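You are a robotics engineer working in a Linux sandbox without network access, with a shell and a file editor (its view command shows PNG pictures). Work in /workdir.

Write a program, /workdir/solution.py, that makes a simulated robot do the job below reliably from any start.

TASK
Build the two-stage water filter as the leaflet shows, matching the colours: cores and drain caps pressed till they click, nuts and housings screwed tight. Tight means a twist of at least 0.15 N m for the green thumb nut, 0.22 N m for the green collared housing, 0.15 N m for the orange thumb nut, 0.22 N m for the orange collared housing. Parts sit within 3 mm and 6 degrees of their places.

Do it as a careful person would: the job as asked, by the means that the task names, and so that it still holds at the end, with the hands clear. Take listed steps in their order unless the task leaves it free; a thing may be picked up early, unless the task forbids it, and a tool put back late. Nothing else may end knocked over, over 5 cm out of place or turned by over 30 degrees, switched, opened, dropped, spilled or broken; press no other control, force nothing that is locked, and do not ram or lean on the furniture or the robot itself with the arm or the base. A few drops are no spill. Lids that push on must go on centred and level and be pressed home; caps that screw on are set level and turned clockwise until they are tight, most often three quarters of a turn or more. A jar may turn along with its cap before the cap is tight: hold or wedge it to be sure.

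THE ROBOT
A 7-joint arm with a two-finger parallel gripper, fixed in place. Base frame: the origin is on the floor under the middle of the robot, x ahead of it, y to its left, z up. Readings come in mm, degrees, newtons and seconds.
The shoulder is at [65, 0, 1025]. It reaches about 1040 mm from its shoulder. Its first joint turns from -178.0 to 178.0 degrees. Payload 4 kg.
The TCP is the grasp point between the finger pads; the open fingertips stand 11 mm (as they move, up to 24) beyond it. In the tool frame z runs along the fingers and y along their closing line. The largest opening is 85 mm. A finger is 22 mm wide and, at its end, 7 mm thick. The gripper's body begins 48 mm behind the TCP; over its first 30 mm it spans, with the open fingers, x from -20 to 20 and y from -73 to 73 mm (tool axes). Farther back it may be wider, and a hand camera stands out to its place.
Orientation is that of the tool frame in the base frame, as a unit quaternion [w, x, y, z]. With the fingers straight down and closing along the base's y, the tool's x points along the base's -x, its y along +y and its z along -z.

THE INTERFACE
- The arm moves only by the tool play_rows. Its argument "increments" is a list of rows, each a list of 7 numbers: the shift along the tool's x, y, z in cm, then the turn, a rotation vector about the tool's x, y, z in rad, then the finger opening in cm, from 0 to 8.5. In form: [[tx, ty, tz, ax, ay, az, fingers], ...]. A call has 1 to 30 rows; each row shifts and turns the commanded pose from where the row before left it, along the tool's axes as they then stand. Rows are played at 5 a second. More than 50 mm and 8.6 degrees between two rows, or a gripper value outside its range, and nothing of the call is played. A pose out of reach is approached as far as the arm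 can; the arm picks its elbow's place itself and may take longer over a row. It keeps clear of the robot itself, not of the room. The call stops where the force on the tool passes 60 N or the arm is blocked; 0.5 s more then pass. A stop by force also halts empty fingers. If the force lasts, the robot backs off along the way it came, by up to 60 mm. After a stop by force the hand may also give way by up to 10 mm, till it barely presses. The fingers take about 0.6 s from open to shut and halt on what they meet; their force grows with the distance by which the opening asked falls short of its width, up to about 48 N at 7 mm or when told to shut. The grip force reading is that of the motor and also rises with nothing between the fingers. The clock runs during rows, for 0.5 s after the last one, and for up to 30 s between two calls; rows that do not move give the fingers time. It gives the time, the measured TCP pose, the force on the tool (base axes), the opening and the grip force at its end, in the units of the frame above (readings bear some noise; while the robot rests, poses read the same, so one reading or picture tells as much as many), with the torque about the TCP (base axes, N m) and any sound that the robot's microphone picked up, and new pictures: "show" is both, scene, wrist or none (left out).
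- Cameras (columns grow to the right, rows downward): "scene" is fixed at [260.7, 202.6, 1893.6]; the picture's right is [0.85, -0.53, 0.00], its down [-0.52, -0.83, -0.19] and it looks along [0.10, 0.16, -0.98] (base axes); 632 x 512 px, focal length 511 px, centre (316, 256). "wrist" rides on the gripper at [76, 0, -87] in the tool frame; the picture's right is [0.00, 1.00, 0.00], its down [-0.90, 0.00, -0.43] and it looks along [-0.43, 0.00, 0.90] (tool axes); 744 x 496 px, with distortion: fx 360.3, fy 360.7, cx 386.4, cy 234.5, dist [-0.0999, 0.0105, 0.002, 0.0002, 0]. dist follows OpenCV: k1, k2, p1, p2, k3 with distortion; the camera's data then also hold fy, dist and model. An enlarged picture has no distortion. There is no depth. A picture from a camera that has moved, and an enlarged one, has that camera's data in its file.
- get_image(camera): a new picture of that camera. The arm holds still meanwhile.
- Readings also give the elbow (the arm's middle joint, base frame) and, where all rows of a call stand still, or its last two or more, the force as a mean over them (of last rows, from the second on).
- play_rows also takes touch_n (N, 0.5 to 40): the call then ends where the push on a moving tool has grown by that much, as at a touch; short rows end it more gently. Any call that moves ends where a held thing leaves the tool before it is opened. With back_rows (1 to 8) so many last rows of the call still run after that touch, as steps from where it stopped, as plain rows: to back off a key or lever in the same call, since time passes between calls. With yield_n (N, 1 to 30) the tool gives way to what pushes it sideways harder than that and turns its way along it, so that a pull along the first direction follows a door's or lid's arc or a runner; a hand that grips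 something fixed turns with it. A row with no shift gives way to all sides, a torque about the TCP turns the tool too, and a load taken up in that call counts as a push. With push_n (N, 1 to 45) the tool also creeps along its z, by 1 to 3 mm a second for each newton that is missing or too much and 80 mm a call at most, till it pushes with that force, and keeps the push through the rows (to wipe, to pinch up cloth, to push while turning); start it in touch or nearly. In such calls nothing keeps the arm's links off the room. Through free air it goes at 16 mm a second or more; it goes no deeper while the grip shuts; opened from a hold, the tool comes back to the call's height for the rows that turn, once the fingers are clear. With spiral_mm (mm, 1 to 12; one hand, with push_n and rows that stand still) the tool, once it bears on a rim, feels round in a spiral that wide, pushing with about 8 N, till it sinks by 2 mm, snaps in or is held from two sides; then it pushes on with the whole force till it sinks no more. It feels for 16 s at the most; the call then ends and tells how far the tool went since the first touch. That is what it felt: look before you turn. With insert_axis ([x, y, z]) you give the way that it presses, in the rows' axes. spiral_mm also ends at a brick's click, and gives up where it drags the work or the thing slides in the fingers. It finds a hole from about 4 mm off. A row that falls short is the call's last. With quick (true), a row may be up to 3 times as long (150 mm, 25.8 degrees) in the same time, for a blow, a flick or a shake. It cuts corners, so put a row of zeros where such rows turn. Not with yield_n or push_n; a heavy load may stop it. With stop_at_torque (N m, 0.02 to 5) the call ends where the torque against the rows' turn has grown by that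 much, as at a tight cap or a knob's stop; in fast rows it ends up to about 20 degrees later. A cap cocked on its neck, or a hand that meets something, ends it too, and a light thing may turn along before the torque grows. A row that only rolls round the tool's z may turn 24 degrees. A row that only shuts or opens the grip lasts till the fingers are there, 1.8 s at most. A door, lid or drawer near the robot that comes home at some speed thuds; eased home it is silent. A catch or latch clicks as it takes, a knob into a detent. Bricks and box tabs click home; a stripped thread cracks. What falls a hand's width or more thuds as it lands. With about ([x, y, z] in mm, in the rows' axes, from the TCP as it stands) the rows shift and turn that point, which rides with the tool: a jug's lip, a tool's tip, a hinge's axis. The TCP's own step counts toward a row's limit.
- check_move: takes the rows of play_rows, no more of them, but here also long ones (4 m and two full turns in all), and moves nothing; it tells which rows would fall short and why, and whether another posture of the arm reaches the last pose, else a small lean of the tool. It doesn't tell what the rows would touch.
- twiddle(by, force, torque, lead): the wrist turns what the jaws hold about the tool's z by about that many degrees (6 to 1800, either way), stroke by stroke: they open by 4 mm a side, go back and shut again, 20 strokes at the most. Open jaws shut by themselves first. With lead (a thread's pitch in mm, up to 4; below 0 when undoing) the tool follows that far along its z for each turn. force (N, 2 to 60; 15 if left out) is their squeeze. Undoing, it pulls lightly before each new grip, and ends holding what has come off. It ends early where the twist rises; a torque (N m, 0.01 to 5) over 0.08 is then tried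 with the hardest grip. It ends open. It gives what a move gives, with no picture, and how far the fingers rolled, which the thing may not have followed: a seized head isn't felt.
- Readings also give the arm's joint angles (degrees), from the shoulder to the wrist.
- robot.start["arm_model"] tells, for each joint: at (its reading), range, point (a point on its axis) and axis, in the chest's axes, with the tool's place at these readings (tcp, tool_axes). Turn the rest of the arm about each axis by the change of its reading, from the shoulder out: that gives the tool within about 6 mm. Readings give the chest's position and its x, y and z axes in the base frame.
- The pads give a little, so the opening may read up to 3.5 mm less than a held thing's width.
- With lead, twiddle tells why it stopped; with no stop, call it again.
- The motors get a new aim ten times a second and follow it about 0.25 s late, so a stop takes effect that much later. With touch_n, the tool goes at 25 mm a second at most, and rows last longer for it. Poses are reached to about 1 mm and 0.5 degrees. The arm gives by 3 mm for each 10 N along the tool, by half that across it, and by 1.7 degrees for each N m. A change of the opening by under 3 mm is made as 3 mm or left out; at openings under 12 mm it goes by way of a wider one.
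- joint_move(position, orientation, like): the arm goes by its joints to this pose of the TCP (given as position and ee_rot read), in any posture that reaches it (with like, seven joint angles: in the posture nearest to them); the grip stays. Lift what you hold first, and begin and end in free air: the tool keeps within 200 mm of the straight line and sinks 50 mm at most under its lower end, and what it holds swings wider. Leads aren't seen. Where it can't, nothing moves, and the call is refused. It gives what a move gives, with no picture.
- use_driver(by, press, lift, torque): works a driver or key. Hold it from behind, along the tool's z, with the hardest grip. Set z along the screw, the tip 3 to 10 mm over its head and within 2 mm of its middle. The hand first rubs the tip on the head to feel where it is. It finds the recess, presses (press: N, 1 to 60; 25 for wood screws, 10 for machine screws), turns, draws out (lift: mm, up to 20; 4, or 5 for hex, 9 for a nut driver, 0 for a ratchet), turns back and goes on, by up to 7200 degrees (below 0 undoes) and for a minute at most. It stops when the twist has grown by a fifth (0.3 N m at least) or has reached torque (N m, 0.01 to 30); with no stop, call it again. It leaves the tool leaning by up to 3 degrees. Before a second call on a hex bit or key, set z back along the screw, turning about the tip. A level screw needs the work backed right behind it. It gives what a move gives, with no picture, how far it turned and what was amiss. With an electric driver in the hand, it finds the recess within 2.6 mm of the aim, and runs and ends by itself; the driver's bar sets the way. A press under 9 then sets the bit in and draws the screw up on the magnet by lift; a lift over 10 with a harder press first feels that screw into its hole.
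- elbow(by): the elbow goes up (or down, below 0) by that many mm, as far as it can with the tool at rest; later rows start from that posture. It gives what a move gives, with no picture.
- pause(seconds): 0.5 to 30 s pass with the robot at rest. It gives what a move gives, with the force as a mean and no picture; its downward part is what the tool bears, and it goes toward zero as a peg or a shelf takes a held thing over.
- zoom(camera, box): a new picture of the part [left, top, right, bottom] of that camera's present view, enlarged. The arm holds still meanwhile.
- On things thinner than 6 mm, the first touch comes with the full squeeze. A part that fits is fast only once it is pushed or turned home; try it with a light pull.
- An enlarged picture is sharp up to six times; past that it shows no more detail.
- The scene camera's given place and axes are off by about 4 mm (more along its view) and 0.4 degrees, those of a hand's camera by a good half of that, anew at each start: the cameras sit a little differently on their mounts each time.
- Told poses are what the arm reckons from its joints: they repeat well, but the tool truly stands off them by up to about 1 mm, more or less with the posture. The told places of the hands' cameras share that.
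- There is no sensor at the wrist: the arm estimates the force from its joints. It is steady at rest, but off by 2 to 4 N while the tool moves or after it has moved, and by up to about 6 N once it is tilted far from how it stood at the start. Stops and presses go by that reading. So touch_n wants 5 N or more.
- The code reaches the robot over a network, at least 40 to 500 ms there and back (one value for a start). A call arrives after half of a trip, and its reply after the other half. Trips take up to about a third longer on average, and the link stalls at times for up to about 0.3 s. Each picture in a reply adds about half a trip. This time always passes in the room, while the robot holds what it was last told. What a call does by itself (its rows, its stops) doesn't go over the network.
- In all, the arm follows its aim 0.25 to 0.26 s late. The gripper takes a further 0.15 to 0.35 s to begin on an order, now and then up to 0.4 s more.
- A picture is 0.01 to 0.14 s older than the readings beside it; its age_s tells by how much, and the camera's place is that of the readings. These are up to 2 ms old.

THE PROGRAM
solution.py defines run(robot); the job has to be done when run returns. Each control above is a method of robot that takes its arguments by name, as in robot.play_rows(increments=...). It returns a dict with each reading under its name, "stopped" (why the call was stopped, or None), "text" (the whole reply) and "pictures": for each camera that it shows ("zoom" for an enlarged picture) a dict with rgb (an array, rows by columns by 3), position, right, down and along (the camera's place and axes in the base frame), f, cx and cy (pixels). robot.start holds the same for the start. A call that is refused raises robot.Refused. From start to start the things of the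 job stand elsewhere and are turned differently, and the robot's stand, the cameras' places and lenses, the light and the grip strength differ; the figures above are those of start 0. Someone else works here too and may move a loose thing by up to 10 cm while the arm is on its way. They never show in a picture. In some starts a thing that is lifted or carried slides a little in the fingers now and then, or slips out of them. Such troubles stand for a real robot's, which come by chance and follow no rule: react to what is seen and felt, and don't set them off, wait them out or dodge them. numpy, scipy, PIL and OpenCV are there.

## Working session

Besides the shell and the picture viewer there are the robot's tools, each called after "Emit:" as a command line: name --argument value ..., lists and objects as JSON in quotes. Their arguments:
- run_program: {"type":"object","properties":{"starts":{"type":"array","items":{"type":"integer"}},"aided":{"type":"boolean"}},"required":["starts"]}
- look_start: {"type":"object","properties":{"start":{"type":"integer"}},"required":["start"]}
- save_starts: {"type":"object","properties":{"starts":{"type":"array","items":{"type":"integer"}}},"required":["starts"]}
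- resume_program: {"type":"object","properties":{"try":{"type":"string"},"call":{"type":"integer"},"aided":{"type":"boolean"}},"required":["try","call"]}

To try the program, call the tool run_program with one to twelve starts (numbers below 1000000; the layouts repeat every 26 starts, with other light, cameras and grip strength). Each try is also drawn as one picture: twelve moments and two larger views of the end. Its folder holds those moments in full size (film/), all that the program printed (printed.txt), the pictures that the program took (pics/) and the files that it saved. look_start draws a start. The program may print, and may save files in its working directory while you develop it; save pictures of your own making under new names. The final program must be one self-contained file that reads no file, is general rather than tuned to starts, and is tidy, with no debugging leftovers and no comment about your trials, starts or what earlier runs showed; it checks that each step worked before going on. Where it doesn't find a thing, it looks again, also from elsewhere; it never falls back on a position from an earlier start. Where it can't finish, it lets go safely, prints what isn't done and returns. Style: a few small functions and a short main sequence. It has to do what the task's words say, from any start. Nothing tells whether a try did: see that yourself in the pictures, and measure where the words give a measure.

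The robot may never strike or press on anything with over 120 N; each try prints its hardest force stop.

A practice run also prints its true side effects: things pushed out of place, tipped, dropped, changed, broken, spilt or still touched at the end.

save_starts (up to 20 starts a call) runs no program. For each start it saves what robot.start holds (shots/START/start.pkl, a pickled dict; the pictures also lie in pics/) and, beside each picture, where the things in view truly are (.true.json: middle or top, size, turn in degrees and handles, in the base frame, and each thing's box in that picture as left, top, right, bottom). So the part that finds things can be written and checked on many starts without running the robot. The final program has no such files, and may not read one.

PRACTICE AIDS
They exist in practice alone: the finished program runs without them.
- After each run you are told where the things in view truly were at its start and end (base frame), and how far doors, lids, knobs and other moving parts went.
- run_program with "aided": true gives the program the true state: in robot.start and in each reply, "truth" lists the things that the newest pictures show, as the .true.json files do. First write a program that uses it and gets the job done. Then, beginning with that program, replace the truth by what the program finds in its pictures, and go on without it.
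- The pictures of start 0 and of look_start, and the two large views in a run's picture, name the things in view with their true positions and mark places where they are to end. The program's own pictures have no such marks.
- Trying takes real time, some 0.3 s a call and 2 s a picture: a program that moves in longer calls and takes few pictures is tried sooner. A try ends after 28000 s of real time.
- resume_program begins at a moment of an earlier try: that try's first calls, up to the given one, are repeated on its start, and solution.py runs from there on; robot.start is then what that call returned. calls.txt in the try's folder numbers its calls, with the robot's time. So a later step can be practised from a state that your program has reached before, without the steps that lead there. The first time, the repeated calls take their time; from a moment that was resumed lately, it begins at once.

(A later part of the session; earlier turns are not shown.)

```bash
cd /workdir; cat dev.py build.py L /tmp/lib.py ed.py tools.py; cat exp.py
```

```text
# ---- development hooks
import time as _time, pickle as _pickle, base64 as _b64, traceback as _tb, zlib as _zlib
np.set_printoptions(suppress=True,linewidth=220,precision=1)
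_n=[0]; _calls=[0]; _last={}; _quiet=[0]; _logf=open('log.txt','w')
def log(*a): print(*a,file=_logf,flush=True)
def both(*a): print(*a); log(*a)
class Logged:
    def __init__(s,r): s._r=r; s.start=r.start; s.Refused=r.Refused
    def __getattr__(s,name):
        def call(**k):
            _calls[0]+=1
            r=getattr(s._r,name)(**k)
            _last.update(r)
            if name not in('zoom','get_image'):
                o={a:b for a,b in k.items() if a not in('increments','show','position','orientation','like','insert_axis')}
                st=(r['stopped'] or '').replace('the force on the tool changed by as much as was asked; the commanded pose now lies on the row\x27s line, as far along as the tool got','TOUCH')
                log('   ',_calls[0],name[:4],len(k.get('increments',[])),o or '','t',r['t'],r['position'],'F',r['wrist_force'],'gap',r['finger_gap'],r['gripper_force'],'q',np.round(r['joint angles']).astype(int),st[:260],r.get('heard',''))
                if name=='twiddle' or 'spiral_mm' in k: log('        ',r['text'].replace('\n',' | ').split('1.0]]')[-1][:300])
            return r
        return call
def draw(view,kind,pose,img=None,col=(255,0,255)):
    img=view.rgb[:,:,::-1].copy() if img is None else img
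    P,_=visible_edges(kind,pose,view.eye)
    for u,v in view.project(P[view.shows(P)]): cv2.circle(img,(int(round(u)),int(round(v))),1,col,-1)
    return img
_fit=fit
def fit(view,kind,pose,shifts,turns=()):
    p,s=_fit(view,kind,pose,shifts,turns)
    if not np.any(view.distortion):
        _n[0]+=1
        img=draw(view,kind,p)
        cv2.putText(img,f'{_n[0]} {kind.name} {s:.2f}',(5,22),0,.7,(0,255,255),2)
        cv2.imwrite(f'fit_{_n[0]:03d}.jpg',img)
        log('      fit',_n[0],kind.name,p[:3,3],'tilt %.1f'%angle_between(p[:3,2],Z),'moved',p[:3,3]-pose[:3,3],'%.1fdeg'%angle_between(p[:3,2],pose[:3,2]),'share %.2f'%s)
    return p,s
def trace(*names):
    for name in names:
        def wrapped(*a,_f=globals()[name],_name=name,**k):
            log(' >',_name,*[getattr(x,'name',x) for x in a if isinstance(x,(Kind,str))]); t=_time.process_time()
            try: r=_f(*a,**k)
            except Trouble as e: log(' !',_name,e); raise
            g=r[1] if isinstance(r,tuple) and len(r)==2 else r
            if isinstance(g,Grasp) and g.part is not None: log(' <',_name,'merit %.1f'%g.merit,'ylr',np.array(yaw_lean_roll(g.pose)),'held',g.held.pose[:3,3],'cpu %.1f'%(_time.process_time()-t))
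            elif isinstance(r,float): log(' <',_name,'%.1f'%r)
            return r
        globals()[name]=wrapped
def truth(arm,name,camera='wrist'):
    for t in arm.robot.get_image(camera=camera).get('truth',[]):
        if name in t['name']: both('   TRUE',t['name'],t['centre'],t['tilt'],t['foot_top_z'])
def save(arm,bench,tag):
    P=lambda L:[(p.kind.name,p.pose) for p in L]; S=leaflet_steps()
    d=dict(vars(bench),loose=P(bench.loose),built={S.index(s):p.pose for s,p in bench.built.items()})
    _pickle.dump((d,arm.mount,arm.shoulder,arm.camera_in_tool,{k:v for k,v in arm.wide.items() if k!='rgb'},_calls[0]),open(f'state_{tag}.pkl','wb'))
    log('== saved',tag,'call',_calls[0],'t',_last.get('t'))
def restore(robot,blob):
    d,mount,shoulder,cam,wide,_calls[0]=_pickle.loads(_zlib.decompress(_b64.b64decode(blob)))
    K={k.name:k for k in LOOSE}; P=lambda L:[Part(K[n],p) for n,p in L]; S=leaflet_steps()
    bench=Bench(740); vars(bench).update(d,loose=P(d['loose']),built={S[i]:Part(S[i].kind,p) for i,p in d['built'].items()})
    arm=Arm.__new__(Arm); arm.robot,arm.mount,arm.shoulder,arm.camera_in_tool=robot,mount,shoulder,cam
    arm.wide=dict(wide,rgb=np.zeros((496,744,3),np.uint8)); arm.clicks=0; arm.load=None; arm.note(robot.start); arm.opening=arm.gap
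    return arm,bench
_sits=sits
def sits(*a):
    r=_sits(*a); log('   sits',r); return r
trace(*[n for n in ('find_manifold','calibrate','survey','search','approach','take','set_down','make_room','in_hand','deliver','tip_seal','pinch_seal','drop_seal','press_seal','press_home','screw_tight','free_hand','is_on_stage') if n in globals()])
_do_step=do_step
def do_step(arm,bench,step):
    save(arm,bench,'%02d'%leaflet_steps().index(step)); log('## step',leaflet_steps().index(step),step)
    _do_step(arm,bench,step)
_run=run
def run(robot):
    robot=Logged(robot)
    if not STATE: return _run(robot)
    arm,bench=restore(robot,STATE)
    try:
        for step in leaflet_steps()[len(bench.built):len(bench.built)+globals().get('COUNT',99)]:
            if abs(arm.joints[2])>35: arm.unwind(bench.table)
            do_step(arm,bench,step)
    except Trouble as e: both('Stopped',e)
import sys,glob,zlib,base64,pickle
src=''.join(open(f).read().rstrip('\n')+'\n\n\n' for f in sorted(glob.glob('/workdir/src/*.py')))
if len(sys.argv)>1:
    src+=open('/workdir/dev.py').read()
    if len(sys.argv)>2:
        raw=open(sys.argv[2],'rb').read(); print('resume at call',pickle.loads(raw)[-1])
        src+='STATE=%r\n'%base64.b64encode(zlib.compress(raw))
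    else: src+='STATE=None\n'
    src+=open(sys.argv[1]).read()
src=src.rstrip('\n')+'\n'
compile(src,'solution.py','exec'); open('/workdir/solution.py','w').write(src)
#!/bin/bash
# L run from [to]  : compact log
f=$(ls -d runs/$1*|head -1)/log.txt
sed -n "/${2:-saved survey}/,/${3:-zzzz}/p" $f | sed -E 's/ +/ /g; s/ q \[[^]]*\]//; s/; the commanded pose.*measured one//; s/ play / p/; s/F \[[^]]*\] //; s/stopped in row/row/' | cut -c1-${W:-130}
import glob,pickle,time,sys
for f in sorted(glob.glob('/workdir/src/*.py')): exec(open(f).read())
np.set_printoptions(suppress=True,linewidth=220,precision=1)
import json
def load(run,tag):
    d,mount,shoulder,cam,wide,_=pickle.load(open(f'{run}/state_{tag}.pkl','rb'))
    S=leaflet_steps(); K={k.name:k for k in LOOSE}; P=lambda L:[Part(K[n],p) for n,p in L]
    b=Bench(740); vars(b).update(d,loose=P(d['loose']),built={S[i]:Part(S[i].kind,p) for i,p in d['built'].items()})
    def view(f,gap=85):
        pic=json.load(open(f[:-4]+'.json')); pic={k:np.array(v) if isinstance(v,list) else v for k,v in pic.items()}; pic['rgb']=cv2.imread(f)[:,:,::-1].copy()
        return View(pic,mount,(View(pic).told@np.linalg.inv(cam),gap))
    return b,view
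import re
def fits(run):
    """(number, kind, position, context, gap, file) for the fits after the survey"""
    L=open(run+'/log.txt').read().split('\n'); out=[]; ctx=''; gap=85; K={k.name:k for k in LOOSE}
    for l in L:
        m=re.search(r' gap ([\d.]+)',l)
        if m: gap=float(m[1])
        if l.startswith(' > '): ctx=l.split()[1]
        if l.startswith(' < deliver') or l.startswith(' < in_hand'): ctx='after'
        m=re.match(r'\s+fit (\d+) (\w+ \w+) \[([^\]]*)\].*share ([\d.]+)',l)
        if m and m[2] in K: out.append([int(m[1]),K[m[2]],np.array(m[3].split(),float),ctx,gap,float(m[4])])
    Fs=sorted(glob.glob(run+'/pics/*zoom.png'),key=lambda f:int(f.split('/')[-1].split('_')[0]))
    return [o+[f] for o,f in zip(out[::-1],Fs[::-1])][::-1]
def sub(p,*pairs):
    p='/workdir/'+p; s=open(p).read()
    for a,b in zip(pairs[::2],pairs[1::2]):
        assert a in s,(p,a)
        s=s.replace(a,b)
    open(p,'w').write(s)
def cut(p,first,last,new):
    p='/workdir/'+p; s=open(p).read(); a=s.index(first); b=s.index(last,a+1) if last else len(s)
    open(p,'w').write(s[:a]+new+s[b:])
import sys
from PIL import Image
def montage(files,out,cols=3,scale=1.0):
    ims=[Image.open(f).convert('RGB') for f in files]
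    w=int(max(i.width for i in ims)*scale);h=int(max(i.height for i in ims)*scale)
    rows=(len(ims)+cols-1)//cols
    M=Image.new('RGB',(w*cols,h*rows))
    for k,i in enumerate(ims): M.paste(i.resize((int(i.width*scale),int(i.height*scale)),Image.LANCZOS),((k%cols)*w,(k//cols)*h))
    M.save(out)
if __name__=='__main__':
    montage(sys.argv[4:],sys.argv[1],int(sys.argv[2]),float(sys.argv[3]))
```

```bash
cd /workdir; W=170 ./L 031_start9 '## step 0' '## step 2' | head -150
```

```text
## step 0 the black seal of the green stage
 > approach black seal
 29 p21 t 77.7 [509.4, 253.0, 851.4] gap 85.2 0.0 
 fit 17 black seal [510.3 252.4 758.2] tilt 0.0 moved [ 0.1 -0. 0.5] 0.0deg share 1.00
 < approach merit 5.9 ylr [40. 0. -0.] held [ 0. 0. 17.8] cpu 2.2
 > tip_seal
 32 p3 t 81.5 [510.4, 253.6, 821.0] gap 69.2 0.0 
 33 p2 t 82.6 [510.4, 252.1, 821.5] gap 69.2 0.1 
 34 p10 {'touch_n': 8} t 85.3 [510.3, 252.5, 775.8] gap 69.2 0.0 
 35 p2 t 86.8 [510.4, 252.6, 776.3] gap 57.6 24.6 
 36 p3 t 88.9 [514.9, 246.6, 779.4] gap 56.0 14.4 
 37 p2 t 90.4 [514.9, 246.6, 779.5] gap 70.0 0.1 
 38 p4 t 91.9 [515.0, 246.4, 850.0] gap 70.0 0.1 
 fit 18 black seal [513.7 247.2 758.4] tilt 16.3 moved [ 1.1 -2.4 -0.4] 10.3deg share 1.00
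 > pinch_seal
 40 p8 t 95.2 [499.1, 266.6, 819.4] gap 20.0 0.2 
 41 p2 t 96.3 [498.6, 266.5, 801.5] gap 20.0 0.1 
 42 p2 t 97.4 [498.9, 266.6, 801.9] gap 20.0 0.1 
 43 p12 {'touch_n': 6} t 100.6 [499.1, 266.4, 784.6] gap 20.0 0.1 row 12: TOUCH 
 44 p2 t 102.1 [499.1, 266.3, 784.8] gap 8.0 43.2 
 45 p4 t 103.6 [499.7, 265.8, 810.4] gap 8.0 42.7 
 < pinch_seal merit -5.5 ylr [37.3 0.3 -0.1] held [-0. 25. 24.4] cpu 0.0
 > drop_seal
 46 p15 t 107.4 [360.1, 469.4, 850.3] gap 8.0 42.2 
 fit 19 black seal [375. 449.9 823.7] tilt 17.0 moved [-0.4 0.1 -2. ] 16.6deg share 1.00
 48 p3 t 109.0 [357.5, 472.7, 828.6] gap 8.0 42.6 
 49 p2 t 110.1 [359.1, 472.4, 827.3] gap 8.0 43.1 
 50 p2 t 111.2 [358.6, 473.0, 827.5] gap 8.0 42.5 
 51 p6 {'touch_n': 6} t 113.1 [358.8, 473.0, 822.8] gap 8.0 42.8 row 6: TOUCH 
 52 p2 t 114.2 [358.8, 473.1, 823.9] gap 8.0 42.8 
 53 p2 t 115.7 [357.9, 473.7, 823.6] gap 16.4 0.1 
 54 p4 t 117.2 [357.3, 473.2, 893.7] gap 16.4 0.0 
 > press_seal
 55 p10 t 120.4 [376.0, 450.5, 850.3] gap 50.4 0.0 
 56 p3 t 121.7 [376.4, 450.7, 830.2] gap 50.4 0.2 
 57 p2 t 122.7 [376.2, 451.0, 830.7] gap 50.4 0.1 
 58 p2 t 123.8 [376.3, 450.3, 830.8] gap 50.4 0.0 
 59 p8 {'touch_n': 7} t 125.9 [376.2, 450.1, 819.7] gap 50.4 0.0 row 7: TOUCH 
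 60 p9 {'push_n': 12} t 128.3 [376.2, 450.7, 817.9] gap 50.8 1.7 
 61 p9 {'push_n': 20} t 131.3 [376.7, 451.0, 808.1] gap 50.8 4.1 
 62 p4 t 132.8 [376.0, 450.3, 867.7] gap 49.6 0.1 
 63 p2 t 134.3 [376.0, 450.3, 867.8] gap 85.2 0.1 
 fit 20 black seal [376. 450.9 784.4] tilt 0.4 moved [0. 0.4 0.7] 0.4deg share 0.72
 sits True
 fit 21 black seal [376. 450.9 784.5] tilt 0.2 moved [0.1 0.4 0.7] 0.2deg share 0.72
 sits True
== saved 01 call 65 t 134.3
## step 1 the black seal of the orange stage
 > approach black seal
 66 p16 t 139.2 [575.5, 186.2, 851.4] gap 85.2 0.0 
 fit 22 black seal [575.3 187.3 758.1] tilt 0.0 moved [0.2 0.1 0.4] 0.0deg share 1.00
 < approach merit 5.8 ylr [50. 0. -0.] held [ 0. 0. 17.8] cpu 2.3
 > tip_seal
 69 p3 t 143.3 [575.3, 187.3, 821.1] gap 69.2 0.1 
 70 p10 {'touch_n': 8} t 146.0 [574.5, 186.7, 775.8] gap 69.2 0.1 
 71 p2 t 147.5 [574.4, 186.6, 776.0] gap 57.6 24.6 
 72 p3 t 149.5 [580.2, 182.3, 778.4] gap 57.6 24.8 
 73 p2 t 150.9 [580.0, 182.3, 779.5] gap 69.6 0.1 
 74 p4 t 152.4 [579.5, 181.8, 850.0] gap 69.6 0.0 
 fit 23 black seal [581.2 183.2 758.1] tilt 11.8 moved [ 3.1 -1.7 -0.6] 5.9deg share 1.00
 > pinch_seal
 76 p8 t 155.6 [560.9, 197.6, 817.0] gap 19.6 0.0 
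 77 p2 t 156.7 [561.0, 197.3, 799.7] gap 19.6 0.1 
 78 p12 {'touch_n': 6} t 159.6 [561.1, 197.0, 784.8] gap 19.6 0.0 row 11: TOUCH 
 79 p2 t 161.1 [561.3, 197.0, 784.9] gap 8.0 42.9 
 80 p4 t 162.6 [561.4, 197.1, 809.8] gap 8.0 43.0 
 < pinch_seal merit -5.3 ylr [54.8 -0.3 0.2] held [ 0.2 25.1 24.3] cpu 0.0
 > drop_seal
 81 p13 t 165.9 [430.5, 390.1, 848.9] gap 8.0 42.8 
 fit 24 black seal [450.4 375.2 823.2] tilt 13.8 moved [-0.6 -0.5 -1.3] 13.8deg share 1.00
 83 p3 t 167.6 [428.5, 391.8, 827.5] gap 8.0 42.4 
 84 p2 t 168.7 [428.8, 391.9, 827.8] gap 8.0 43.3 
 85 p6 {'touch_n': 6} t 170.5 [428.7, 391.7, 823.1] gap 8.0 42.9 row 6: TOUCH 
 86 p2 t 171.6 [429.0, 392.1, 824.2] gap 8.0 42.7 
 87 p2 t 173.1 [428.7, 392.3, 824.0] gap 16.4 0.0 
 88 p4 t 174.6 [429.6, 391.8, 894.6] gap 16.4 0.0 
 > press_seal
 89 p8 t 177.5 [450.9, 375.2, 849.8] gap 50.4 0.1 
 90 p3 t 178.8 [450.6, 374.7, 829.6] gap 50.4 0.1 
 91 p2 t 179.9 [450.6, 376.4, 831.2] gap 50.4 0.1 
 92 p2 t 181.0 [451.0, 375.7, 831.1] gap 50.4 0.1 
 93 p8 {'touch_n': 7} t 183.0 [448.9, 377.4, 817.9] gap 50.8 0.9 row 6: TOUCH 
 94 p9 {'push_n': 12} t 186.1 [451.6, 376.3, 807.3] gap 55.6 22.1 
 95 p4 t 187.3 [451.8, 374.9, 859.2] gap 49.2 0.0 row 3: the held thing left the tool 
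 96 p2 t 188.4 [451.6, 376.5, 877.5] gap 49.2 0.1 
 97 p2 t 189.9 [451.6, 376.5, 877.6] gap 85.2 0.1 
 fit 25 black seal [450.9 374.4 790.8] tilt 6.5 moved [-0.2 -1.1 7. ] 6.5deg share 0.81
 sits False
 99 p12 t 193.4 [451.3, 375.1, 878.7] gap 85.2 0.1 
 100 p4 t 194.9 [450.9, 374.8, 830.4] gap 50.4 0.1 
 101 p2 t 196.0 [452.0, 375.2, 830.6] gap 50.4 0.0 
 102 p2 t 197.1 [451.3, 375.8, 830.7] gap 50.4 0.0 
 103 p8 {'touch_n': 7} t 199.2 [450.3, 374.7, 819.8] gap 50.4 1.3 row 7: TOUCH 
 104 p9 {'push_n': 12} t 201.7 [450.6, 374.5, 818.0] gap 51.6 5.7 
 105 p9 {'push_n': 20} t 204.2 [450.7, 374.5, 817.5] gap 52.0 7.8 
 106 p4 t 205.3 [450.6, 376.2, 854.0] gap 47.6 0.2 row 3: the held thing left the tool 
 107 p3 t 206.7 [450.7, 374.2, 887.5] gap 50.8 0.0 
 108 p2 t 208.4 [450.3, 374.1, 887.2] gap 85.2 0.1 
 fit 26 black seal [451.2 375.4 793.7] tilt 11.1 moved [ 0.1 -0.1 9.9] 11.1deg share 1.00
 sits False
 110 p12 t 211.9 [451.3, 375.2, 879.3] gap 85.2 0.0 
 fit 27 black seal [450.8 374.3 790.7] tilt 7.1 moved [-0.3 -1.1 6.9] 7.1deg share 0.80
 sits False
 > free_hand
 112 p2 t 213.5 [450.7, 375.6, 879.4] gap 85.2 0.0 
 113 p2 t 214.6 [450.8, 375.6, 879.3] gap 85.2 0.0 
 114 p4 t 216.1 [450.8, 375.6, 949.7] gap 85.2 0.1 
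 115 p5 t 217.8 [450.6, 375.5, 1029.6] gap 85.2 0.1 
 116 join 0 t 219.0 [450.7, 375.4, 1029.6] gap 85.2 0.1 
 117 p18 t 223.3 [451.5, 376.1, 841.3] gap 85.2 0.1 
 > is_on_stage
 fit 28 black seal [451. 375.6 793.3] tilt 16.6 moved [-0.2 0.1 1.5] 16.6deg share 1.00
 sits False
 fit 29 black seal [451. 375.6 793.5] tilt 15.4 moved [-0.1 0.1 9.7] 15.4deg share 1.00
 sits False
 > approach black seal
 > search black seal
 120 p20 t 228.9 [365.2, 356.7, 1090.2] gap 85.2 0.1 
 122 p10 t 234.3 [536.7, 364.4, 1089.8] gap 85.2 0.1 
 124 p12 t 239.6 [287.9, 265.3, 1089.9] gap 85.2 0.1 
 126 p13 t 245.9 [484.7, 201.3, 1090.1] gap 85.2 0.0 
 128 p16 t 252.5 [346.0, 526.6, 1090.4] gap 85.2 0.1 
 130 p19 t 258.9 [389.8, 116.4, 1089.2] gap 85.2 0.1 
 132 p21 t 266.1 [194.2, 449.9, 1090.0] gap 85.2 0.1 
 134 p9 t 270.7 [124.0, 343.7, 1089.5] gap 85.2 0.0 
 136 p25 t 278.2 [640.7, 148.6, 1090.3] gap 85.2 0.0 
 138 p10 t 282.8 [529.4, 11.1, 1090.3] gap 85.2 0.1 
 140 p29 t 291.1 [119.4, 597.7, 1089.6] gap 85.2 0.1 
 142 p10 t 295.6 [0.0, 466.6, 1088.7] gap 85.2 0.0 
 144 p30 t 303.7 [466.8, -11.0, 1090.1] gap 85.2 0.1 
 145 p7 t 305.8 [443.5, -107.6, 1089.9] gap 85.2 0.1 
 147 p30 t 314.4 [109.7, 397.6, 1089.9] gap 85.2 0.2 
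 148 p12 t 318.1 [-60.9, 382.2, 1089.5] gap 85.2 0.0 
 ! search the black seal is nowhere to be seen
 ! approach the black seal is nowhere to be seen
 > free_hand
 150 p2 t 320.6 [-60.5, 382.3, 1089.6] gap 85.2 0.1 
 151 p2 t 321.7 [-60.5, 382.3, 1089.6] gap 85.2 0.0 
 152 p4 t 323.2 [-60.2, 383.1, 1159.8] gap 85.2 0.0 
 153 p2 t 324.3 [-60.3, 382.6, 1159.5] gap 85.2 0.1 
 155 p7 t 325.4 [-60.3, 382.8, 1159.5] gap 85.2 0.0 
 156 p29 t 332.0 [449.9, 375.0, 839.8] gap 85.2 0.1 
 > is_on_stage
 fit 30 black seal [452.8 374.2 796.2] tilt 3.6 moved [ 1.6 -1.3 4.5] 3.6deg share 0.74
 sits True
 > press_seal
 158 p6 t 334.8 [449.9, 374.9, 850.2] gap 50.4 0.1 
 159 p3 t 336.1 [449.9, 374.9, 829.9] gap 50.4 0.0 
 160 p2 t 337.2 [450.7, 375.9, 830.7] gap 50.4 0.1 
 161 p2 t 338.2 [450.8, 375.9, 830.6] gap 50.4 0.1 
```

```bash
cd /workdir; W=170 ./L 031_start7 '## step 1' '## step 2' | head -70
```

```text
## step 1 the black seal of the orange stage
 > approach black seal
 64 p16 t 133.6 [538.9, 192.0, 851.7] gap 85.2 0.1 
 fit 22 black seal [539.3 193. 758.4] tilt 0.0 moved [-0. 0.3 0.5] 0.0deg share 1.00
 < approach merit 5.7 ylr [70. 0. -0.] held [ 0. 0. 17.8] cpu 2.8
 > tip_seal
 67 p3 t 138.1 [539.2, 192.6, 821.4] gap 69.2 0.1 
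 68 p10 {'touch_n': 8} t 140.8 [539.2, 192.1, 776.1] gap 69.2 0.0 
 69 p2 t 142.5 [539.2, 192.1, 776.2] gap 57.6 23.9 
 70 p3 t 143.7 [545.2, 190.2, 779.1] gap 55.6 10.1 
 71 p2 t 145.0 [545.1, 190.2, 780.1] gap 69.2 0.0 
 72 p4 t 146.5 [544.7, 189.8, 850.3] gap 69.2 0.1 
 fit 23 black seal [541.8 192.2 758.6] tilt 0.4 moved [-1. 0.4 -0.4] 5.7deg share 1.00
 > approach black seal
 74 p8 t 149.6 [542.0, 192.1, 851.9] gap 85.2 0.2 
 fit 24 black seal [541.3 191.8 758.3] tilt 0.0 moved [-0.1 0.2 0.4] 0.0deg share 1.00
 < approach merit 5.8 ylr [60. 0. -0.] held [ 0. 0. 17.8] cpu 3.1
 > tip_seal
 77 p3 t 154.4 [541.3, 191.7, 820.8] gap 69.2 0.1 
 78 p10 {'touch_n': 8} t 157.0 [540.9, 191.2, 775.4] gap 69.2 0.1 
 79 p2 t 158.5 [540.9, 191.2, 775.6] gap 56.8 20.5 
 80 p3 t 159.8 [546.9, 188.3, 779.0] gap 56.0 14.6 row 3: the held thing left the tool 
 81 p1 t 160.7 [546.9, 188.3, 779.1] gap 56.8 19.8 
 82 p2 t 162.2 [546.9, 188.3, 779.1] gap 68.8 0.1 
 83 p4 t 163.6 [546.7, 188.4, 849.5] gap 68.8 0.0 
 fit 25 black seal [547.6 189.9 758.4] tilt 8.3 moved [ 3.1 -0.1 -0.5] 8.6deg share 0.69
 > pinch_seal
 85 p16 t 168.6 [553.5, 213.6, 815.9] gap 20.0 0.1 
 86 p2 t 169.7 [553.2, 214.1, 797.9] gap 20.0 0.0 
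 87 p12 {'touch_n': 6} t 172.3 [553.1, 214.6, 785.2] gap 20.0 0.8 row 10: TOUCH 
 88 p2 t 173.8 [553.1, 214.5, 785.2] gap 0.0 40.3 
 ! pinch_seal the fingers missed the seal's wall
 > free_hand
 89 p2 t 174.9 [553.1, 214.6, 785.3] gap 0.0 40.1 
 90 p2 t 176.3 [553.2, 214.2, 786.1] gap 10.0 0.1 
 91 p4 t 177.8 [553.5, 213.4, 856.2] gap 10.0 0.1 
 92 p8 t 180.2 [552.6, 212.5, 1029.7] gap 10.0 0.1 
 93 join 0 t 182.5 [552.1, 212.4, 1029.4] gap 10.0 0.0 
 94 p19 t 187.8 [413.8, 341.9, 841.7] gap 85.2 0.0 
 > is_on_stage
 fit 26 black seal [413.8 342.1 790.2] tilt 9.6 moved [-1.3 0.6 -1.8] 9.6deg share 0.43
 sits False
 fit 27 black seal [413. 342.8 791.2] tilt 1.3 moved [-2.1 1.3 7.2] 1.3deg share 0.40
 sits False
 > approach black seal
 97 p18 t 193.2 [547.6, 191.2, 851.2] gap 85.2 0.1 
 > search black seal
 99 p14 t 199.2 [482.6, 205.7, 1089.5] gap 85.2 0.0 
 101 p9 t 204.1 [389.3, 118.8, 1089.4] gap 85.2 0.1 
 103 p12 t 209.2 [639.9, 155.6, 1088.8] gap 85.2 0.1 
 105 p10 t 213.8 [530.9, 16.9, 1088.1] gap 85.2 0.0 
 107 p16 t 219.8 [532.0, 369.5, 1090.4] gap 85.2 0.1 
 109 p12 t 224.9 [284.3, 266.5, 1090.4] gap 85.2 0.0 
 111 p8 t 230.1 [361.0, 359.3, 1090.6] gap 85.2 0.1 
 113 p24 t 238.2 [448.1, -103.8, 1088.1] gap 85.2 0.1 
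 115 p28 t 246.0 [340.2, 529.4, 1086.4] gap 85.2 0.0 
 117 p13 t 251.0 [120.5, 344.2, 1089.8] gap 85.2 0.1 
 119 p9 t 255.7 [189.4, 452.1, 1089.7] gap 85.2 0.0 
 121 p10 t 260.9 [112.2, 597.9, 1090.3] gap 85.2 0.0 
 123 p10 t 265.1 [-5.3, 465.0, 1089.6] gap 85.2 0.1 
 125 p11 t 270.0 [-88.8, 388.9, 1089.2] gap 85.2 0.1 
 ! search the black seal is nowhere to be seen
 ! approach the black seal is nowhere to be seen
 > free_hand
 127 p2 t 272.5 [-88.7, 389.0, 1089.3] gap 85.2 0.1 
 128 p2 t 273.6 [-88.7, 389.0, 1089.3] gap 85.2 0.1 
 129 p4 t 275.1 [-88.5, 388.9, 1159.0] gap 85.2 0.0 
 130 p2 t 276.2 [-88.5, 389.0, 1158.9] gap 85.2 0.0 
 132 p7 t 277.4 [-89.2, 390.0, 1159.2] gap 85.2 0.0 
 133 p30 t 284.1 [415.9, 344.0, 841.6] gap 85.2 0.0 
```

```bash
cd /workdir; python3 tools.py /tmp/m.png 3 0.6 runs/031_start9/fit_02{3,4,5,6,7,8}.jpg runs/031_start7/fit_02{3,4,5}.jpg; W=170 ./L 031_start9 '## step 1' '## step 2' | sed -n '97,200p' | grep -v ' p[0-9]* t [0-9. ]*\[.*10[0-9][0-9]\.[0-9]\]' | head -70
```

```text
 fit 30 black seal [452.8 374.2 796.2] tilt 3.6 moved [ 1.6 -1.3 4.5] 3.6deg share 0.74
 sits True
 > press_seal
 158 p6 t 334.8 [449.9, 374.9, 850.2] gap 50.4 0.1 
 159 p3 t 336.1 [449.9, 374.9, 829.9] gap 50.4 0.0 
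 160 p2 t 337.2 [450.7, 375.9, 830.7] gap 50.4 0.1 
 161 p2 t 338.2 [450.8, 375.9, 830.6] gap 50.4 0.1 
 162 p2 t 339.3 [451.4, 375.1, 830.6] gap 50.4 0.2 
 163 p8 {'touch_n': 7} t 341.2 [451.0, 375.6, 822.5] gap 50.4 0.8 row 6: TOUCH 
 164 p9 {'push_n': 12} t 343.7 [450.1, 374.6, 816.2] gap 51.6 6.4 
 165 p9 {'push_n': 20} t 346.2 [449.6, 374.5, 815.2] gap 52.0 10.1 
 166 p4 t 347.2 [451.5, 375.9, 847.5] gap 49.2 0.0 row 2: the held thing left the tool 
 167 p3 t 348.5 [449.9, 374.7, 885.4] gap 49.2 0.1 
 168 p2 t 350.0 [449.9, 374.8, 885.3] gap 85.2 0.1 
 fit 31 black seal [452.9 374. 793.2] tilt 2.4 moved [ 1.8 -1.4 9.4] 2.4deg share 0.76
 sits False
 170 p12 t 353.5 [450.5, 375.1, 878.0] gap 85.2 0.2 
 171 p4 t 355.0 [450.5, 375.5, 829.9] gap 50.4 0.0 
 172 p2 t 356.1 [451.4, 374.7, 831.1] gap 50.4 0.0 
 173 p2 t 357.2 [450.8, 376.0, 830.8] gap 50.4 0.1 
 174 p2 t 358.3 [451.6, 375.7, 830.5] gap 50.4 0.0 
 175 p8 {'touch_n': 7} t 360.0 [450.3, 375.8, 823.8] gap 50.4 0.4 row 5: TOUCH 
 176 p9 {'push_n': 12} t 362.6 [449.5, 377.6, 822.0] gap 51.2 4.0 
 177 p9 {'push_n': 20} t 365.0 [447.9, 379.6, 820.5] gap 52.4 7.0 
 178 p4 t 366.5 [450.5, 375.6, 878.7] gap 50.4 0.0 
 179 p2 t 368.2 [450.7, 375.6, 878.9] gap 85.2 0.0 
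 fit 32 black seal [451.2 374.8 792.5] tilt 11.1 moved [ 0.1 -0.7 8.8] 11.1deg share 0.93
 sits False
 181 p12 t 371.7 [451.8, 376.0, 878.9] gap 85.2 0.1 
 fit 33 black seal [452.4 374.2 792.8] tilt 3.3 moved [ 1.3 -1.3 9. ] 3.3deg share 0.80
 sits False
 > free_hand
 183 p2 t 373.2 [450.8, 376.2, 878.6] gap 85.2 0.0 
 184 p2 t 374.4 [450.8, 376.2, 878.6] gap 85.2 0.1 
 185 p4 t 375.9 [451.0, 377.2, 949.2] gap 85.2 0.1 
 187 join 0 t 383.3 [450.9, 377.5, 1029.0] gap 85.2 0.0 
 188 p18 t 387.6 [450.8, 375.0, 841.0] gap 85.2 0.0 
 > is_on_stage
 fit 34 black seal [450.9 375.7 792.4] tilt 16.8 moved [-0.2 0.3 0.7] 16.8deg share 0.99
 sits False
 fit 35 black seal [451. 375.7 792.9] tilt 15.8 moved [-0.1 0.2 9.1] 15.8deg share 0.99
 sits False
 > approach black seal
 > search black seal
 ! search the black seal is nowhere to be seen
 ! approach the black seal is nowhere to be seen
 > free_hand
 223 p4 t 486.4 [-57.3, 380.4, 1157.0] gap 85.2 0.0 
 224 p2 t 487.5 [-57.4, 380.4, 1156.7] gap 85.2 0.0 
 226 p7 t 488.8 [-58.4, 381.0, 1157.2] gap 85.2 0.0 
 227 p29 t 495.4 [451.1, 375.6, 840.5] gap 85.2 0.0 
 > is_on_stage
 fit 36 black seal [452.3 375.2 797.7] tilt 6.4 moved [ 1.2 -0.3 5.9] 6.4deg share 0.79
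 sits True
 > press_seal
 229 p6 t 498.3 [451.2, 375.9, 850.8] gap 50.4 0.0 
 230 p3 t 499.7 [450.9, 375.5, 830.4] gap 50.4 0.2 
 231 p8 {'touch_n': 7} t 501.9 [449.4, 374.0, 815.7] gap 50.8 1.8 row 8: TOUCH 
 232 p9 {'push_n': 12} t 504.4 [450.0, 374.8, 813.8] gap 51.6 7.7 
 233 p9 {'push_n': 20} t 506.9 [450.3, 375.4, 810.3] gap 53.2 12.7 
 234 p4 t 508.0 [452.1, 376.8, 854.0] gap 49.6 0.1 row 3: the held thing left the tool 
 235 p3 t 509.3 [450.4, 375.6, 880.1] gap 49.6 0.1 
 236 p2 t 511.0 [450.5, 375.7, 880.3] gap 85.2 0.1 
 fit 37 black seal [453.5 374.2 791.3] tilt 4.5 moved [ 2.4 -1.3 7.5] 4.5deg share 0.81
 sits False
 238 p12 t 514.5 [450.6, 375.5, 879.5] gap 85.2 0.0 
 239 p4 t 516.0 [451.3, 375.1, 830.7] gap 50.4 0.0 
 240 p8 {'touch_n': 7} t 517.9 [451.1, 375.7, 822.8] gap 50.4 0.0 row 5: TOUCH 
 241 p9 {'push_n': 12} t 520.8 [451.1, 377.9, 820.5] gap 50.0 2.1 
 242 p9 {'push_n': 20} t 523.3 [451.0, 378.6, 819.8] gap 51.2 6.2 
```

View /tmp/m.png

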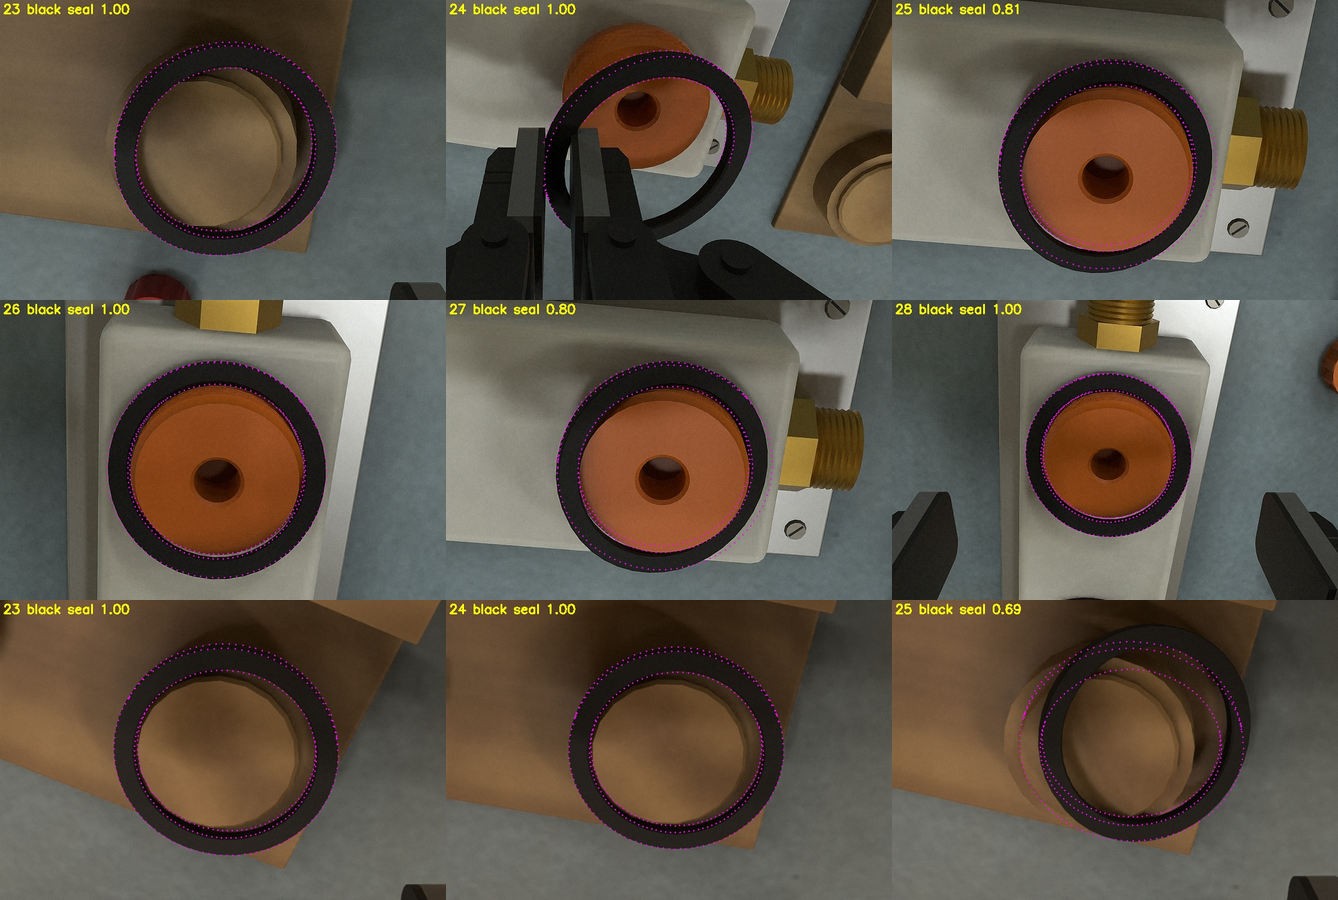

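```bash
cd /workdir; W=150 ./L 031_start2 '## step 0' '## step 2' | grep -E 'fit|##|>|touch_n|push_n|sits' | head -75
```

```text
## step 0 the black seal of the green stage
 > approach black seal
 fit 17 black seal [588. 184.8 757.7] tilt 0.0 moved [-0. -0.1 -0.1] 0.0deg share 1.00
 > tip_seal
 34 p10 {'touch_n': 8} t 83.2 [588.7, 185.1, 775.8] gap 69.2 0.0 
 fit 18 black seal [590.7 179.8 757.7] tilt 8.7 moved [ 0.9 -1.8 -0.6] 2.7deg share 1.00
 > pinch_seal
 42 p12 {'touch_n': 6} t 95.5 [576.9, 200.6, 785.0] gap 20.4 0.1 row 10: TOUCH 
 > drop_seal
 fit 19 black seal [447.3 382.6 820.7] tilt 12.3 moved [ 0.2 0.8 -2.8] 12.3deg share 0.67
 51 p6 {'touch_n': 6} t 108.2 [431.5, 403.0, 823.6] gap 8.0 47.6 row 6: TOUCH 
 > press_seal
 57 p8 {'touch_n': 7} t 117.9 [447.6, 381.4, 822.3] gap 50.4 1.0 row 6: TOUCH 
 58 p9 {'push_n': 12} t 120.3 [447.6, 381.6, 820.6] gap 51.6 3.4 
 59 p9 {'push_n': 20} t 122.8 [448.4, 381.9, 817.8] gap 53.2 9.7 
 fit 20 black seal [446.6 381.6 793.3] tilt 11.0 moved [-0.2 0.1 9.6] 11.0deg share 1.00
 sits False
 67 p8 {'touch_n': 7} t 134.0 [445.8, 381.6, 824.4] gap 50.4 1.2 row 5: TOUCH 
 68 p9 {'push_n': 12} t 136.4 [446.1, 381.4, 823.5] gap 50.8 3.7 
 69 p9 {'push_n': 20} t 139.4 [445.0, 381.3, 808.2] gap 52.8 13.6 
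 fit 21 black seal [447.9 381.1 791.1] tilt 7.0 moved [ 1.1 -0.5 7.4] 7.0deg share 0.81
 sits False
 fit 22 black seal [446.7 382.2 785.5] tilt 2.6 moved [-0. 0.6 1.8] 2.6deg share 0.69
 sits True
## step 1 the black seal of the orange stage
 > approach black seal
 fit 23 black seal [646.2 120.7 757.7] tilt 0.0 moved [-0. -0.1 -0.1] 0.0deg share 1.00
 > tip_seal
 82 p10 {'touch_n': 8} t 161.0 [645.8, 120.7, 775.3] gap 69.2 0.0 
 fit 24 black seal [646.4 116.9 758.2] tilt 6.0 moved [-0.5 -0.3 -0.1] 0.7deg share 1.00
 > pinch_seal
 91 p12 {'touch_n': 6} t 174.0 [644.6, 141.7, 784.8] gap 20.4 0.1 row 10: TOUCH 
 > drop_seal
 fit 25 black seal [522. 308.3 823.5] tilt 3.0 moved [-0.4 1.4 -1.4] 3.1deg share 0.99
 100 p6 {'touch_n': 6} t 186.4 [521.0, 328.0, 824.7] gap 7.6 47.6 row 6: TOUCH 
 > press_seal
 108 p8 {'touch_n': 7} t 198.0 [522.1, 307.4, 821.2] gap 50.4 0.1 row 6: TOUCH 
 109 p9 {'push_n': 12} t 200.4 [521.8, 308.2, 819.7] gap 50.8 2.2 
 110 p9 {'push_n': 20} t 202.8 [521.6, 308.5, 818.6] gap 51.6 4.9 
 fit 26 black seal [521.4 307.1 793.5] tilt 0.8 moved [-0.3 0.3 9.8] 0.8deg share 0.93
 sits False
 117 p8 {'touch_n': 7} t 213.6 [522.3, 306.9, 818.9] gap 50.4 0.0 row 7: TOUCH 
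 118 p9 {'push_n': 12} t 216.1 [522.6, 307.0, 818.6] gap 50.8 2.4 
 119 p9 {'push_n': 20} t 218.5 [522.9, 307.0, 817.4] gap 52.0 7.3 
 fit 27 black seal [522.3 306.5 792.9] tilt 0.4 moved [ 0.7 -0.3 9.1] 0.4deg share 0.91
 sits False
 fit 28 black seal [521.4 306.9 792.6] tilt 1.2 moved [-0.3 0.2 8.8] 1.2deg share 0.89
 sits False
 > free_hand
 > is_on_stage
 fit 29 black seal [521.5 307.5 793.3] tilt 1.5 moved [-0.2 0.8 1.5] 1.5deg share 0.94
 sits True
 > press_seal
 138 p8 {'touch_n': 7} t 246.2 [522.1, 306.4, 818.1] gap 50.4 0.0 row 8: TOUCH 
 139 p9 {'push_n': 12} t 248.6 [522.5, 306.7, 817.7] gap 50.8 2.6 
 140 p9 {'push_n': 20} t 251.1 [522.6, 307.0, 816.8] gap 51.6 6.4 
 fit 30 black seal [521.7 307.5 792.2] tilt 0.5 moved [0. 0.7 8.5] 0.5deg share 0.94
 sits False
 150 p8 {'touch_n': 7} t 264.6 [521.5, 306.7, 817.3] gap 50.4 0.1 row 7: TOUCH 
 151 p9 {'push_n': 12} t 267.1 [521.6, 306.6, 817.1] gap 50.8 1.8 
 152 p9 {'push_n': 20} t 269.5 [521.8, 306.6, 816.5] gap 51.1 5.4 
 fit 31 black seal [521.4 306.4 791.5] tilt 1.1 moved [-0.2 -0.3 7.7] 1.1deg share 0.89
 sits False
 fit 32 black seal [521.5 307.5 791.8] tilt 0.3 moved [-0.1 0.7 8.1] 0.3deg share 0.94
 sits False
 > free_hand
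 > is_on_stage
 fit 33 black seal [521.5 307.2 792.4] tilt 0.2 moved [-0.2 0.4 0.7] 0.2deg share 0.93
 sits True
 > press_seal
 168 p8 {'touch_n': 7} t 296.6 [522.5, 307.0, 816.8] gap 50.4 0.1 row 8: TOUCH 
 169 p9 {'push_n': 12} t 299.1 [522.8, 307.3, 816.6] gap 50.8 1.4 
 170 p9 {'push_n': 20} t 301.5 [523.0, 307.7, 815.3] gap 51.6 6.6 
 fit 34 black seal [521.5 307.5 790.3] tilt 1.3 moved [-0.2 0.8 6.6] 1.3deg share 0.90
 sits False
```

```bash
cd /workdir; W=190 ./L 031_start2 '## step 14' '## step 15' | head -32;  W=190 ./L 031_start2 '## step 16' '## step 17' | head -100
```

```text
## step 14 the green nut of the green stage
 > approach green nut
 468 p13 t 839.8 [544.5, 103.7, 839.8] gap 84.8 0.0 
 fit 108 green nut [543.3 104.5 739.4] tilt 0.0 moved [-0.3 -0.2 -0.3] 0.0deg share 1.00
 < approach merit 5.8 ylr [40. 0. -0.] held [-0. 0. 25.4] cpu 2.0
 > take
 471 p3 t 843.7 [543.4, 104.1, 810.4] gap 41.2 0.1 
 472 p10 {'touch_n': 8} t 846.4 [543.2, 104.1, 765.0] gap 41.2 0.1 
 473 p2 t 847.8 [543.2, 104.1, 765.2] gap 0.0 24.9 
 ! take the fingers missed the green nut
 > free_hand
 474 p2 t 848.9 [543.2, 104.1, 765.2] gap 0.0 25.0 
 475 p2 t 850.3 [543.2, 104.1, 765.2] gap 10.0 0.1 
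 476 p4 t 851.7 [542.8, 103.5, 835.8] gap 10.0 0.1 
 477 p9 t 854.2 [543.0, 104.1, 1029.7] gap 10.0 0.1 
 478 join 0 t 856.4 [543.0, 104.0, 1029.2] gap 10.0 0.1 
 479 p16 t 861.1 [447.3, 381.5, 911.2] gap 85.2 0.2 
 > is_on_stage
 fit 109 green nut [446.3 381.5 863.1] tilt 6.0 moved [-0.5 -0.1 3.4] 6.0deg share 0.22
 sits False
 fit 110 green nut [448.3 385.5 845.6] tilt 2.2 moved [ 1.5 3.9 -7.2] 2.2deg share 0.49
 sits False
 > approach green nut
 482 p16 t 865.7 [544.1, 103.4, 838.7] gap 85.2 0.0 
 484 p8 t 870.0 [477.0, 135.7, 839.4] gap 85.2 0.1 
 fit 111 green nut [476.8 135.9 739.5] tilt 0.0 moved [-0.2 -0.1 -0.3] 0.0deg share 1.00
 < approach merit 6.0 ylr [20. 0. -0.] held [ 0. -0. 25.3] cpu 4.0
 > take
 487 p3 t 874.0 [477.4, 135.8, 810.4] gap 40.4 0.0 
 488 p10 {'touch_n': 8} t 876.6 [477.1, 135.6, 764.7] gap 40.4 0.2 
 489 p2 t 878.1 [477.2, 135.6, 765.1] gap 29.6 47.8 
 490 p4 t 879.5 [477.5, 135.5, 790.3] gap 29.6 47.9 
## step 16 the green housing of the green stage
 > approach green housing
 556 p11 t 1377.8 [758.5, 254.0, 912.9] gap 85.2 0.1 
 fit 123 green housing [715.8 230.6 768. ] tilt 90.9 moved [-0.1 -0.1 -0.8] 1.1deg share 0.95
 < approach merit 1.3 ylr [28.7 6. -0. ] held [-49.6 0. 0.3] cpu 3.0
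 > take
 559 p6 t 1382.2 [759.1, 254.7, 818.8] gap 64.3 0.1 
 560 p10 {'touch_n': 8} t 1385.0 [759.3, 254.7, 773.6] gap 64.3 0.0 
 561 p2 t 1386.9 [759.5, 254.5, 774.1] gap 53.2 47.5 
 562 p4 t 1388.4 [759.4, 254.5, 798.6] gap 53.2 48.1 
 < take merit 1.3 ylr [28.9 6.1 -0. ] held [-50.2 -0.2 0.8] cpu 0.0
 > set_down
 563 p27 t 1391.6 [755.2, 257.2, 920.3] gap 0.0 10.1 row 5: the held thing left the tool thud
 ! set_down the arm row 5: the held thing left the tool
 > free_hand
 564 p2 t 1392.6 [755.2, 257.2, 920.4] gap 0.0 38.5 
 565 p2 t 1394.1 [755.3, 257.2, 920.5] gap 10.0 0.0 
 566 p4 t 1395.2 [753.0, 256.6, 930.9] gap 10.0 0.0 
 567 p5 t 1396.5 [751.3, 256.1, 943.7] gap 10.0 0.1 
 568 join 0 t 1399.8 [622.6, 208.6, 944.0] gap 10.0 0.0 
 569 p18 t 1405.1 [446.5, 381.4, 933.6] gap 85.2 0.1 
 > is_on_stage
 fit 124 green housing [440.5 383.8 792.2] tilt 7.7 moved [-6.2 2.3 -1.5] 7.7deg share 0.80
 sits False
 fit 125 green housing [445.4 383.4 782.8] tilt 3.3 moved [-1.4 1.8 -4.9] 3.3deg share 0.74
 sits False
 > approach green housing
 > search green housing
 572 p18 t 1409.9 [426.0, 295.9, 1090.5] gap 85.2 0.0 
 574 p16 t 1415.7 [757.4, 264.1, 882.4] gap 85.2 0.1 
 fit 126 green housing [748.6 258.9 769.2] tilt 92.1 moved [0.7 0.2 0.4] 0.1deg share 0.69
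 < approach merit 1.3 ylr [31.4 18. -0. ] held [-47. 0. -10.8] cpu 4.2
 > take
 577 p7 t 1420.9 [788.6, 284.3, 816.4] gap 64.3 0.1 
 578 p2 t 1421.9 [788.7, 284.0, 817.3] gap 64.3 0.0 
 579 p2 t 1422.9 [789.4, 283.5, 817.2] gap 64.3 0.1 
 580 p2 t 1424.0 [789.5, 283.6, 818.4] gap 64.3 0.0 
 581 p10 {'touch_n': 8} t 1426.6 [789.0, 284.5, 772.9] gap 64.3 0.1 
 582 p2 t 1428.6 [788.9, 284.6, 773.2] gap 52.4 47.9 
 583 p4 t 1430.0 [789.2, 284.1, 798.1] gap 52.4 47.9 
 < take merit 1.3 ylr [31. 18. 0.3] held [-46.7 1.3 -11. ] cpu 0.0
 > set_down
 584 p23 t 1432.8 [609.9, 428.3, 879.4] gap 0.0 23.4 row 9: the held thing left the tool thud
 ! set_down the arm row 9: the held thing left the tool
 > free_hand
 585 p2 t 1433.8 [610.0, 428.4, 879.8] gap 0.0 24.7 
 586 p2 t 1435.3 [610.0, 428.4, 879.8] gap 10.0 0.0 
 587 p4 t 1436.7 [610.1, 428.1, 950.5] gap 10.0 0.1 
 588 p5 t 1438.3 [609.5, 428.7, 1029.3] gap 10.0 0.1 
 589 join 0 t 1441.2 [532.7, 368.9, 1029.8] gap 10.0 0.0 
 590 p16 t 1445.7 [447.3, 381.5, 932.1] gap 85.2 0.1 
 > is_on_stage
 fit 127 green housing [445.4 383.4 784.1] tilt 3.1 moved [-1.3 1.9 -9.7] 3.1deg share 0.77
 sits False
 fit 128 green housing [445.5 383.4 783.7] tilt 2.8 moved [-1.3 1.9 -4.1] 2.8deg share 0.77
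 sits True
 > screw_tight
 593 p6 t 1448.6 [447.3, 381.9, 938.8] gap 65.2 0.0 
 > is_on_stage
 fit 129 green housing [445.7 383.3 784.8] tilt 2.8 moved [-1. 1.7 -9. ] 2.8deg share 0.80
 sits False
 fit 130 green housing [445.5 383.4 783.1] tilt 2.5 moved [-1.2 1.8 -4.6] 2.5deg share 0.78
 sits False
 ! screw_tight the green housing is not on its thread
 > free_hand
 596 p2 t 1450.2 [447.3, 381.9, 938.8] gap 65.2 0.1 
 597 p2 t 1451.6 [447.3, 381.9, 938.8] gap 75.2 0.1 
 598 p4 t 1453.0 [447.7, 381.7, 1009.0] gap 75.2 0.0 
 599 p2 t 1454.1 [447.6, 381.8, 1029.0] gap 75.2 0.0 
 600 join 0 t 1458.3 [447.4, 381.5, 1028.6] gap 75.2 0.0 
 601 p16 t 1462.6 [446.6, 382.1, 933.4] gap 85.2 0.1 
 > is_on_stage
 fit 131 green housing [445.7 383.2 785.1] tilt 2.4 moved [-1.1 1.6 -8.6] 2.4deg share 0.80
 sits False
 fit 132 green housing [445.5 383.6 782.4] tilt 3.1 moved [-1.3 2. -5.4] 3.1deg share 0.75
 sits False
 > approach green housing
 > search green housing
 604 p18 t 1467.4 [425.0, 296.4, 1090.7] gap 85.2 0.0 
 606 p16 t 1473.3 [486.1, 513.3, 890.2] gap 85.2 0.1 
 fit 133 green housing [456.9 472.7 768.7] tilt 91.7 moved [-0.3 -0.5 -0. ] 0.3deg share 0.95
 < approach merit 1.3 ylr [54.1 -6. -0. ] held [-49.9 0. 10.1] cpu 3.7
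 > take
 609 p5 t 1477.3 [486.9, 514.7, 818.7] gap 64.3 0.1 
 610 p2 t 1478.3 [486.3, 513.5, 819.4] gap 64.3 0.0 
 611 p10 {'touch_n': 8} t 1481.0 [486.1, 513.8, 773.1] gap 64.3 0.1 
 612 p2 t 1482.9 [486.4, 513.7, 774.2] gap 53.2 48.3 
 613 p4 t 1484.3 [486.7, 513.7, 799.1] gap 53.2 47.4 
 < take merit 1.3 ylr [54.2 -6. -0.1] held [-49.7 0. 10.7] cpu 0.0
 > set_down
 614 p20 t 1488.3 [280.9, 460.6, 839.8] gap 0.0 18.7 row 15: the held thing left the tool 
 ! set_down the arm row 15: the held thing left the tool
 > free_hand
 615 p2 t 1489.3 [281.0, 460.6, 839.8] gap 0.0 33.8 
 616 p2 t 1490.8 [281.0, 460.6, 839.8] gap 10.0 0.2 
 617 p4 t 1492.2 [281.5, 460.1, 910.2] gap 10.0 0.1 
 618 p6 t 1494.0 [280.5, 460.6, 1029.8] gap 10.0 0.2 
 619 join 0 t 1498.5 [280.5, 460.3, 1029.2] gap 10.0 0.1 
 620 p17 t 1503.3 [446.3, 382.0, 932.3] gap 85.2 0.1 
 > is_on_stage
```

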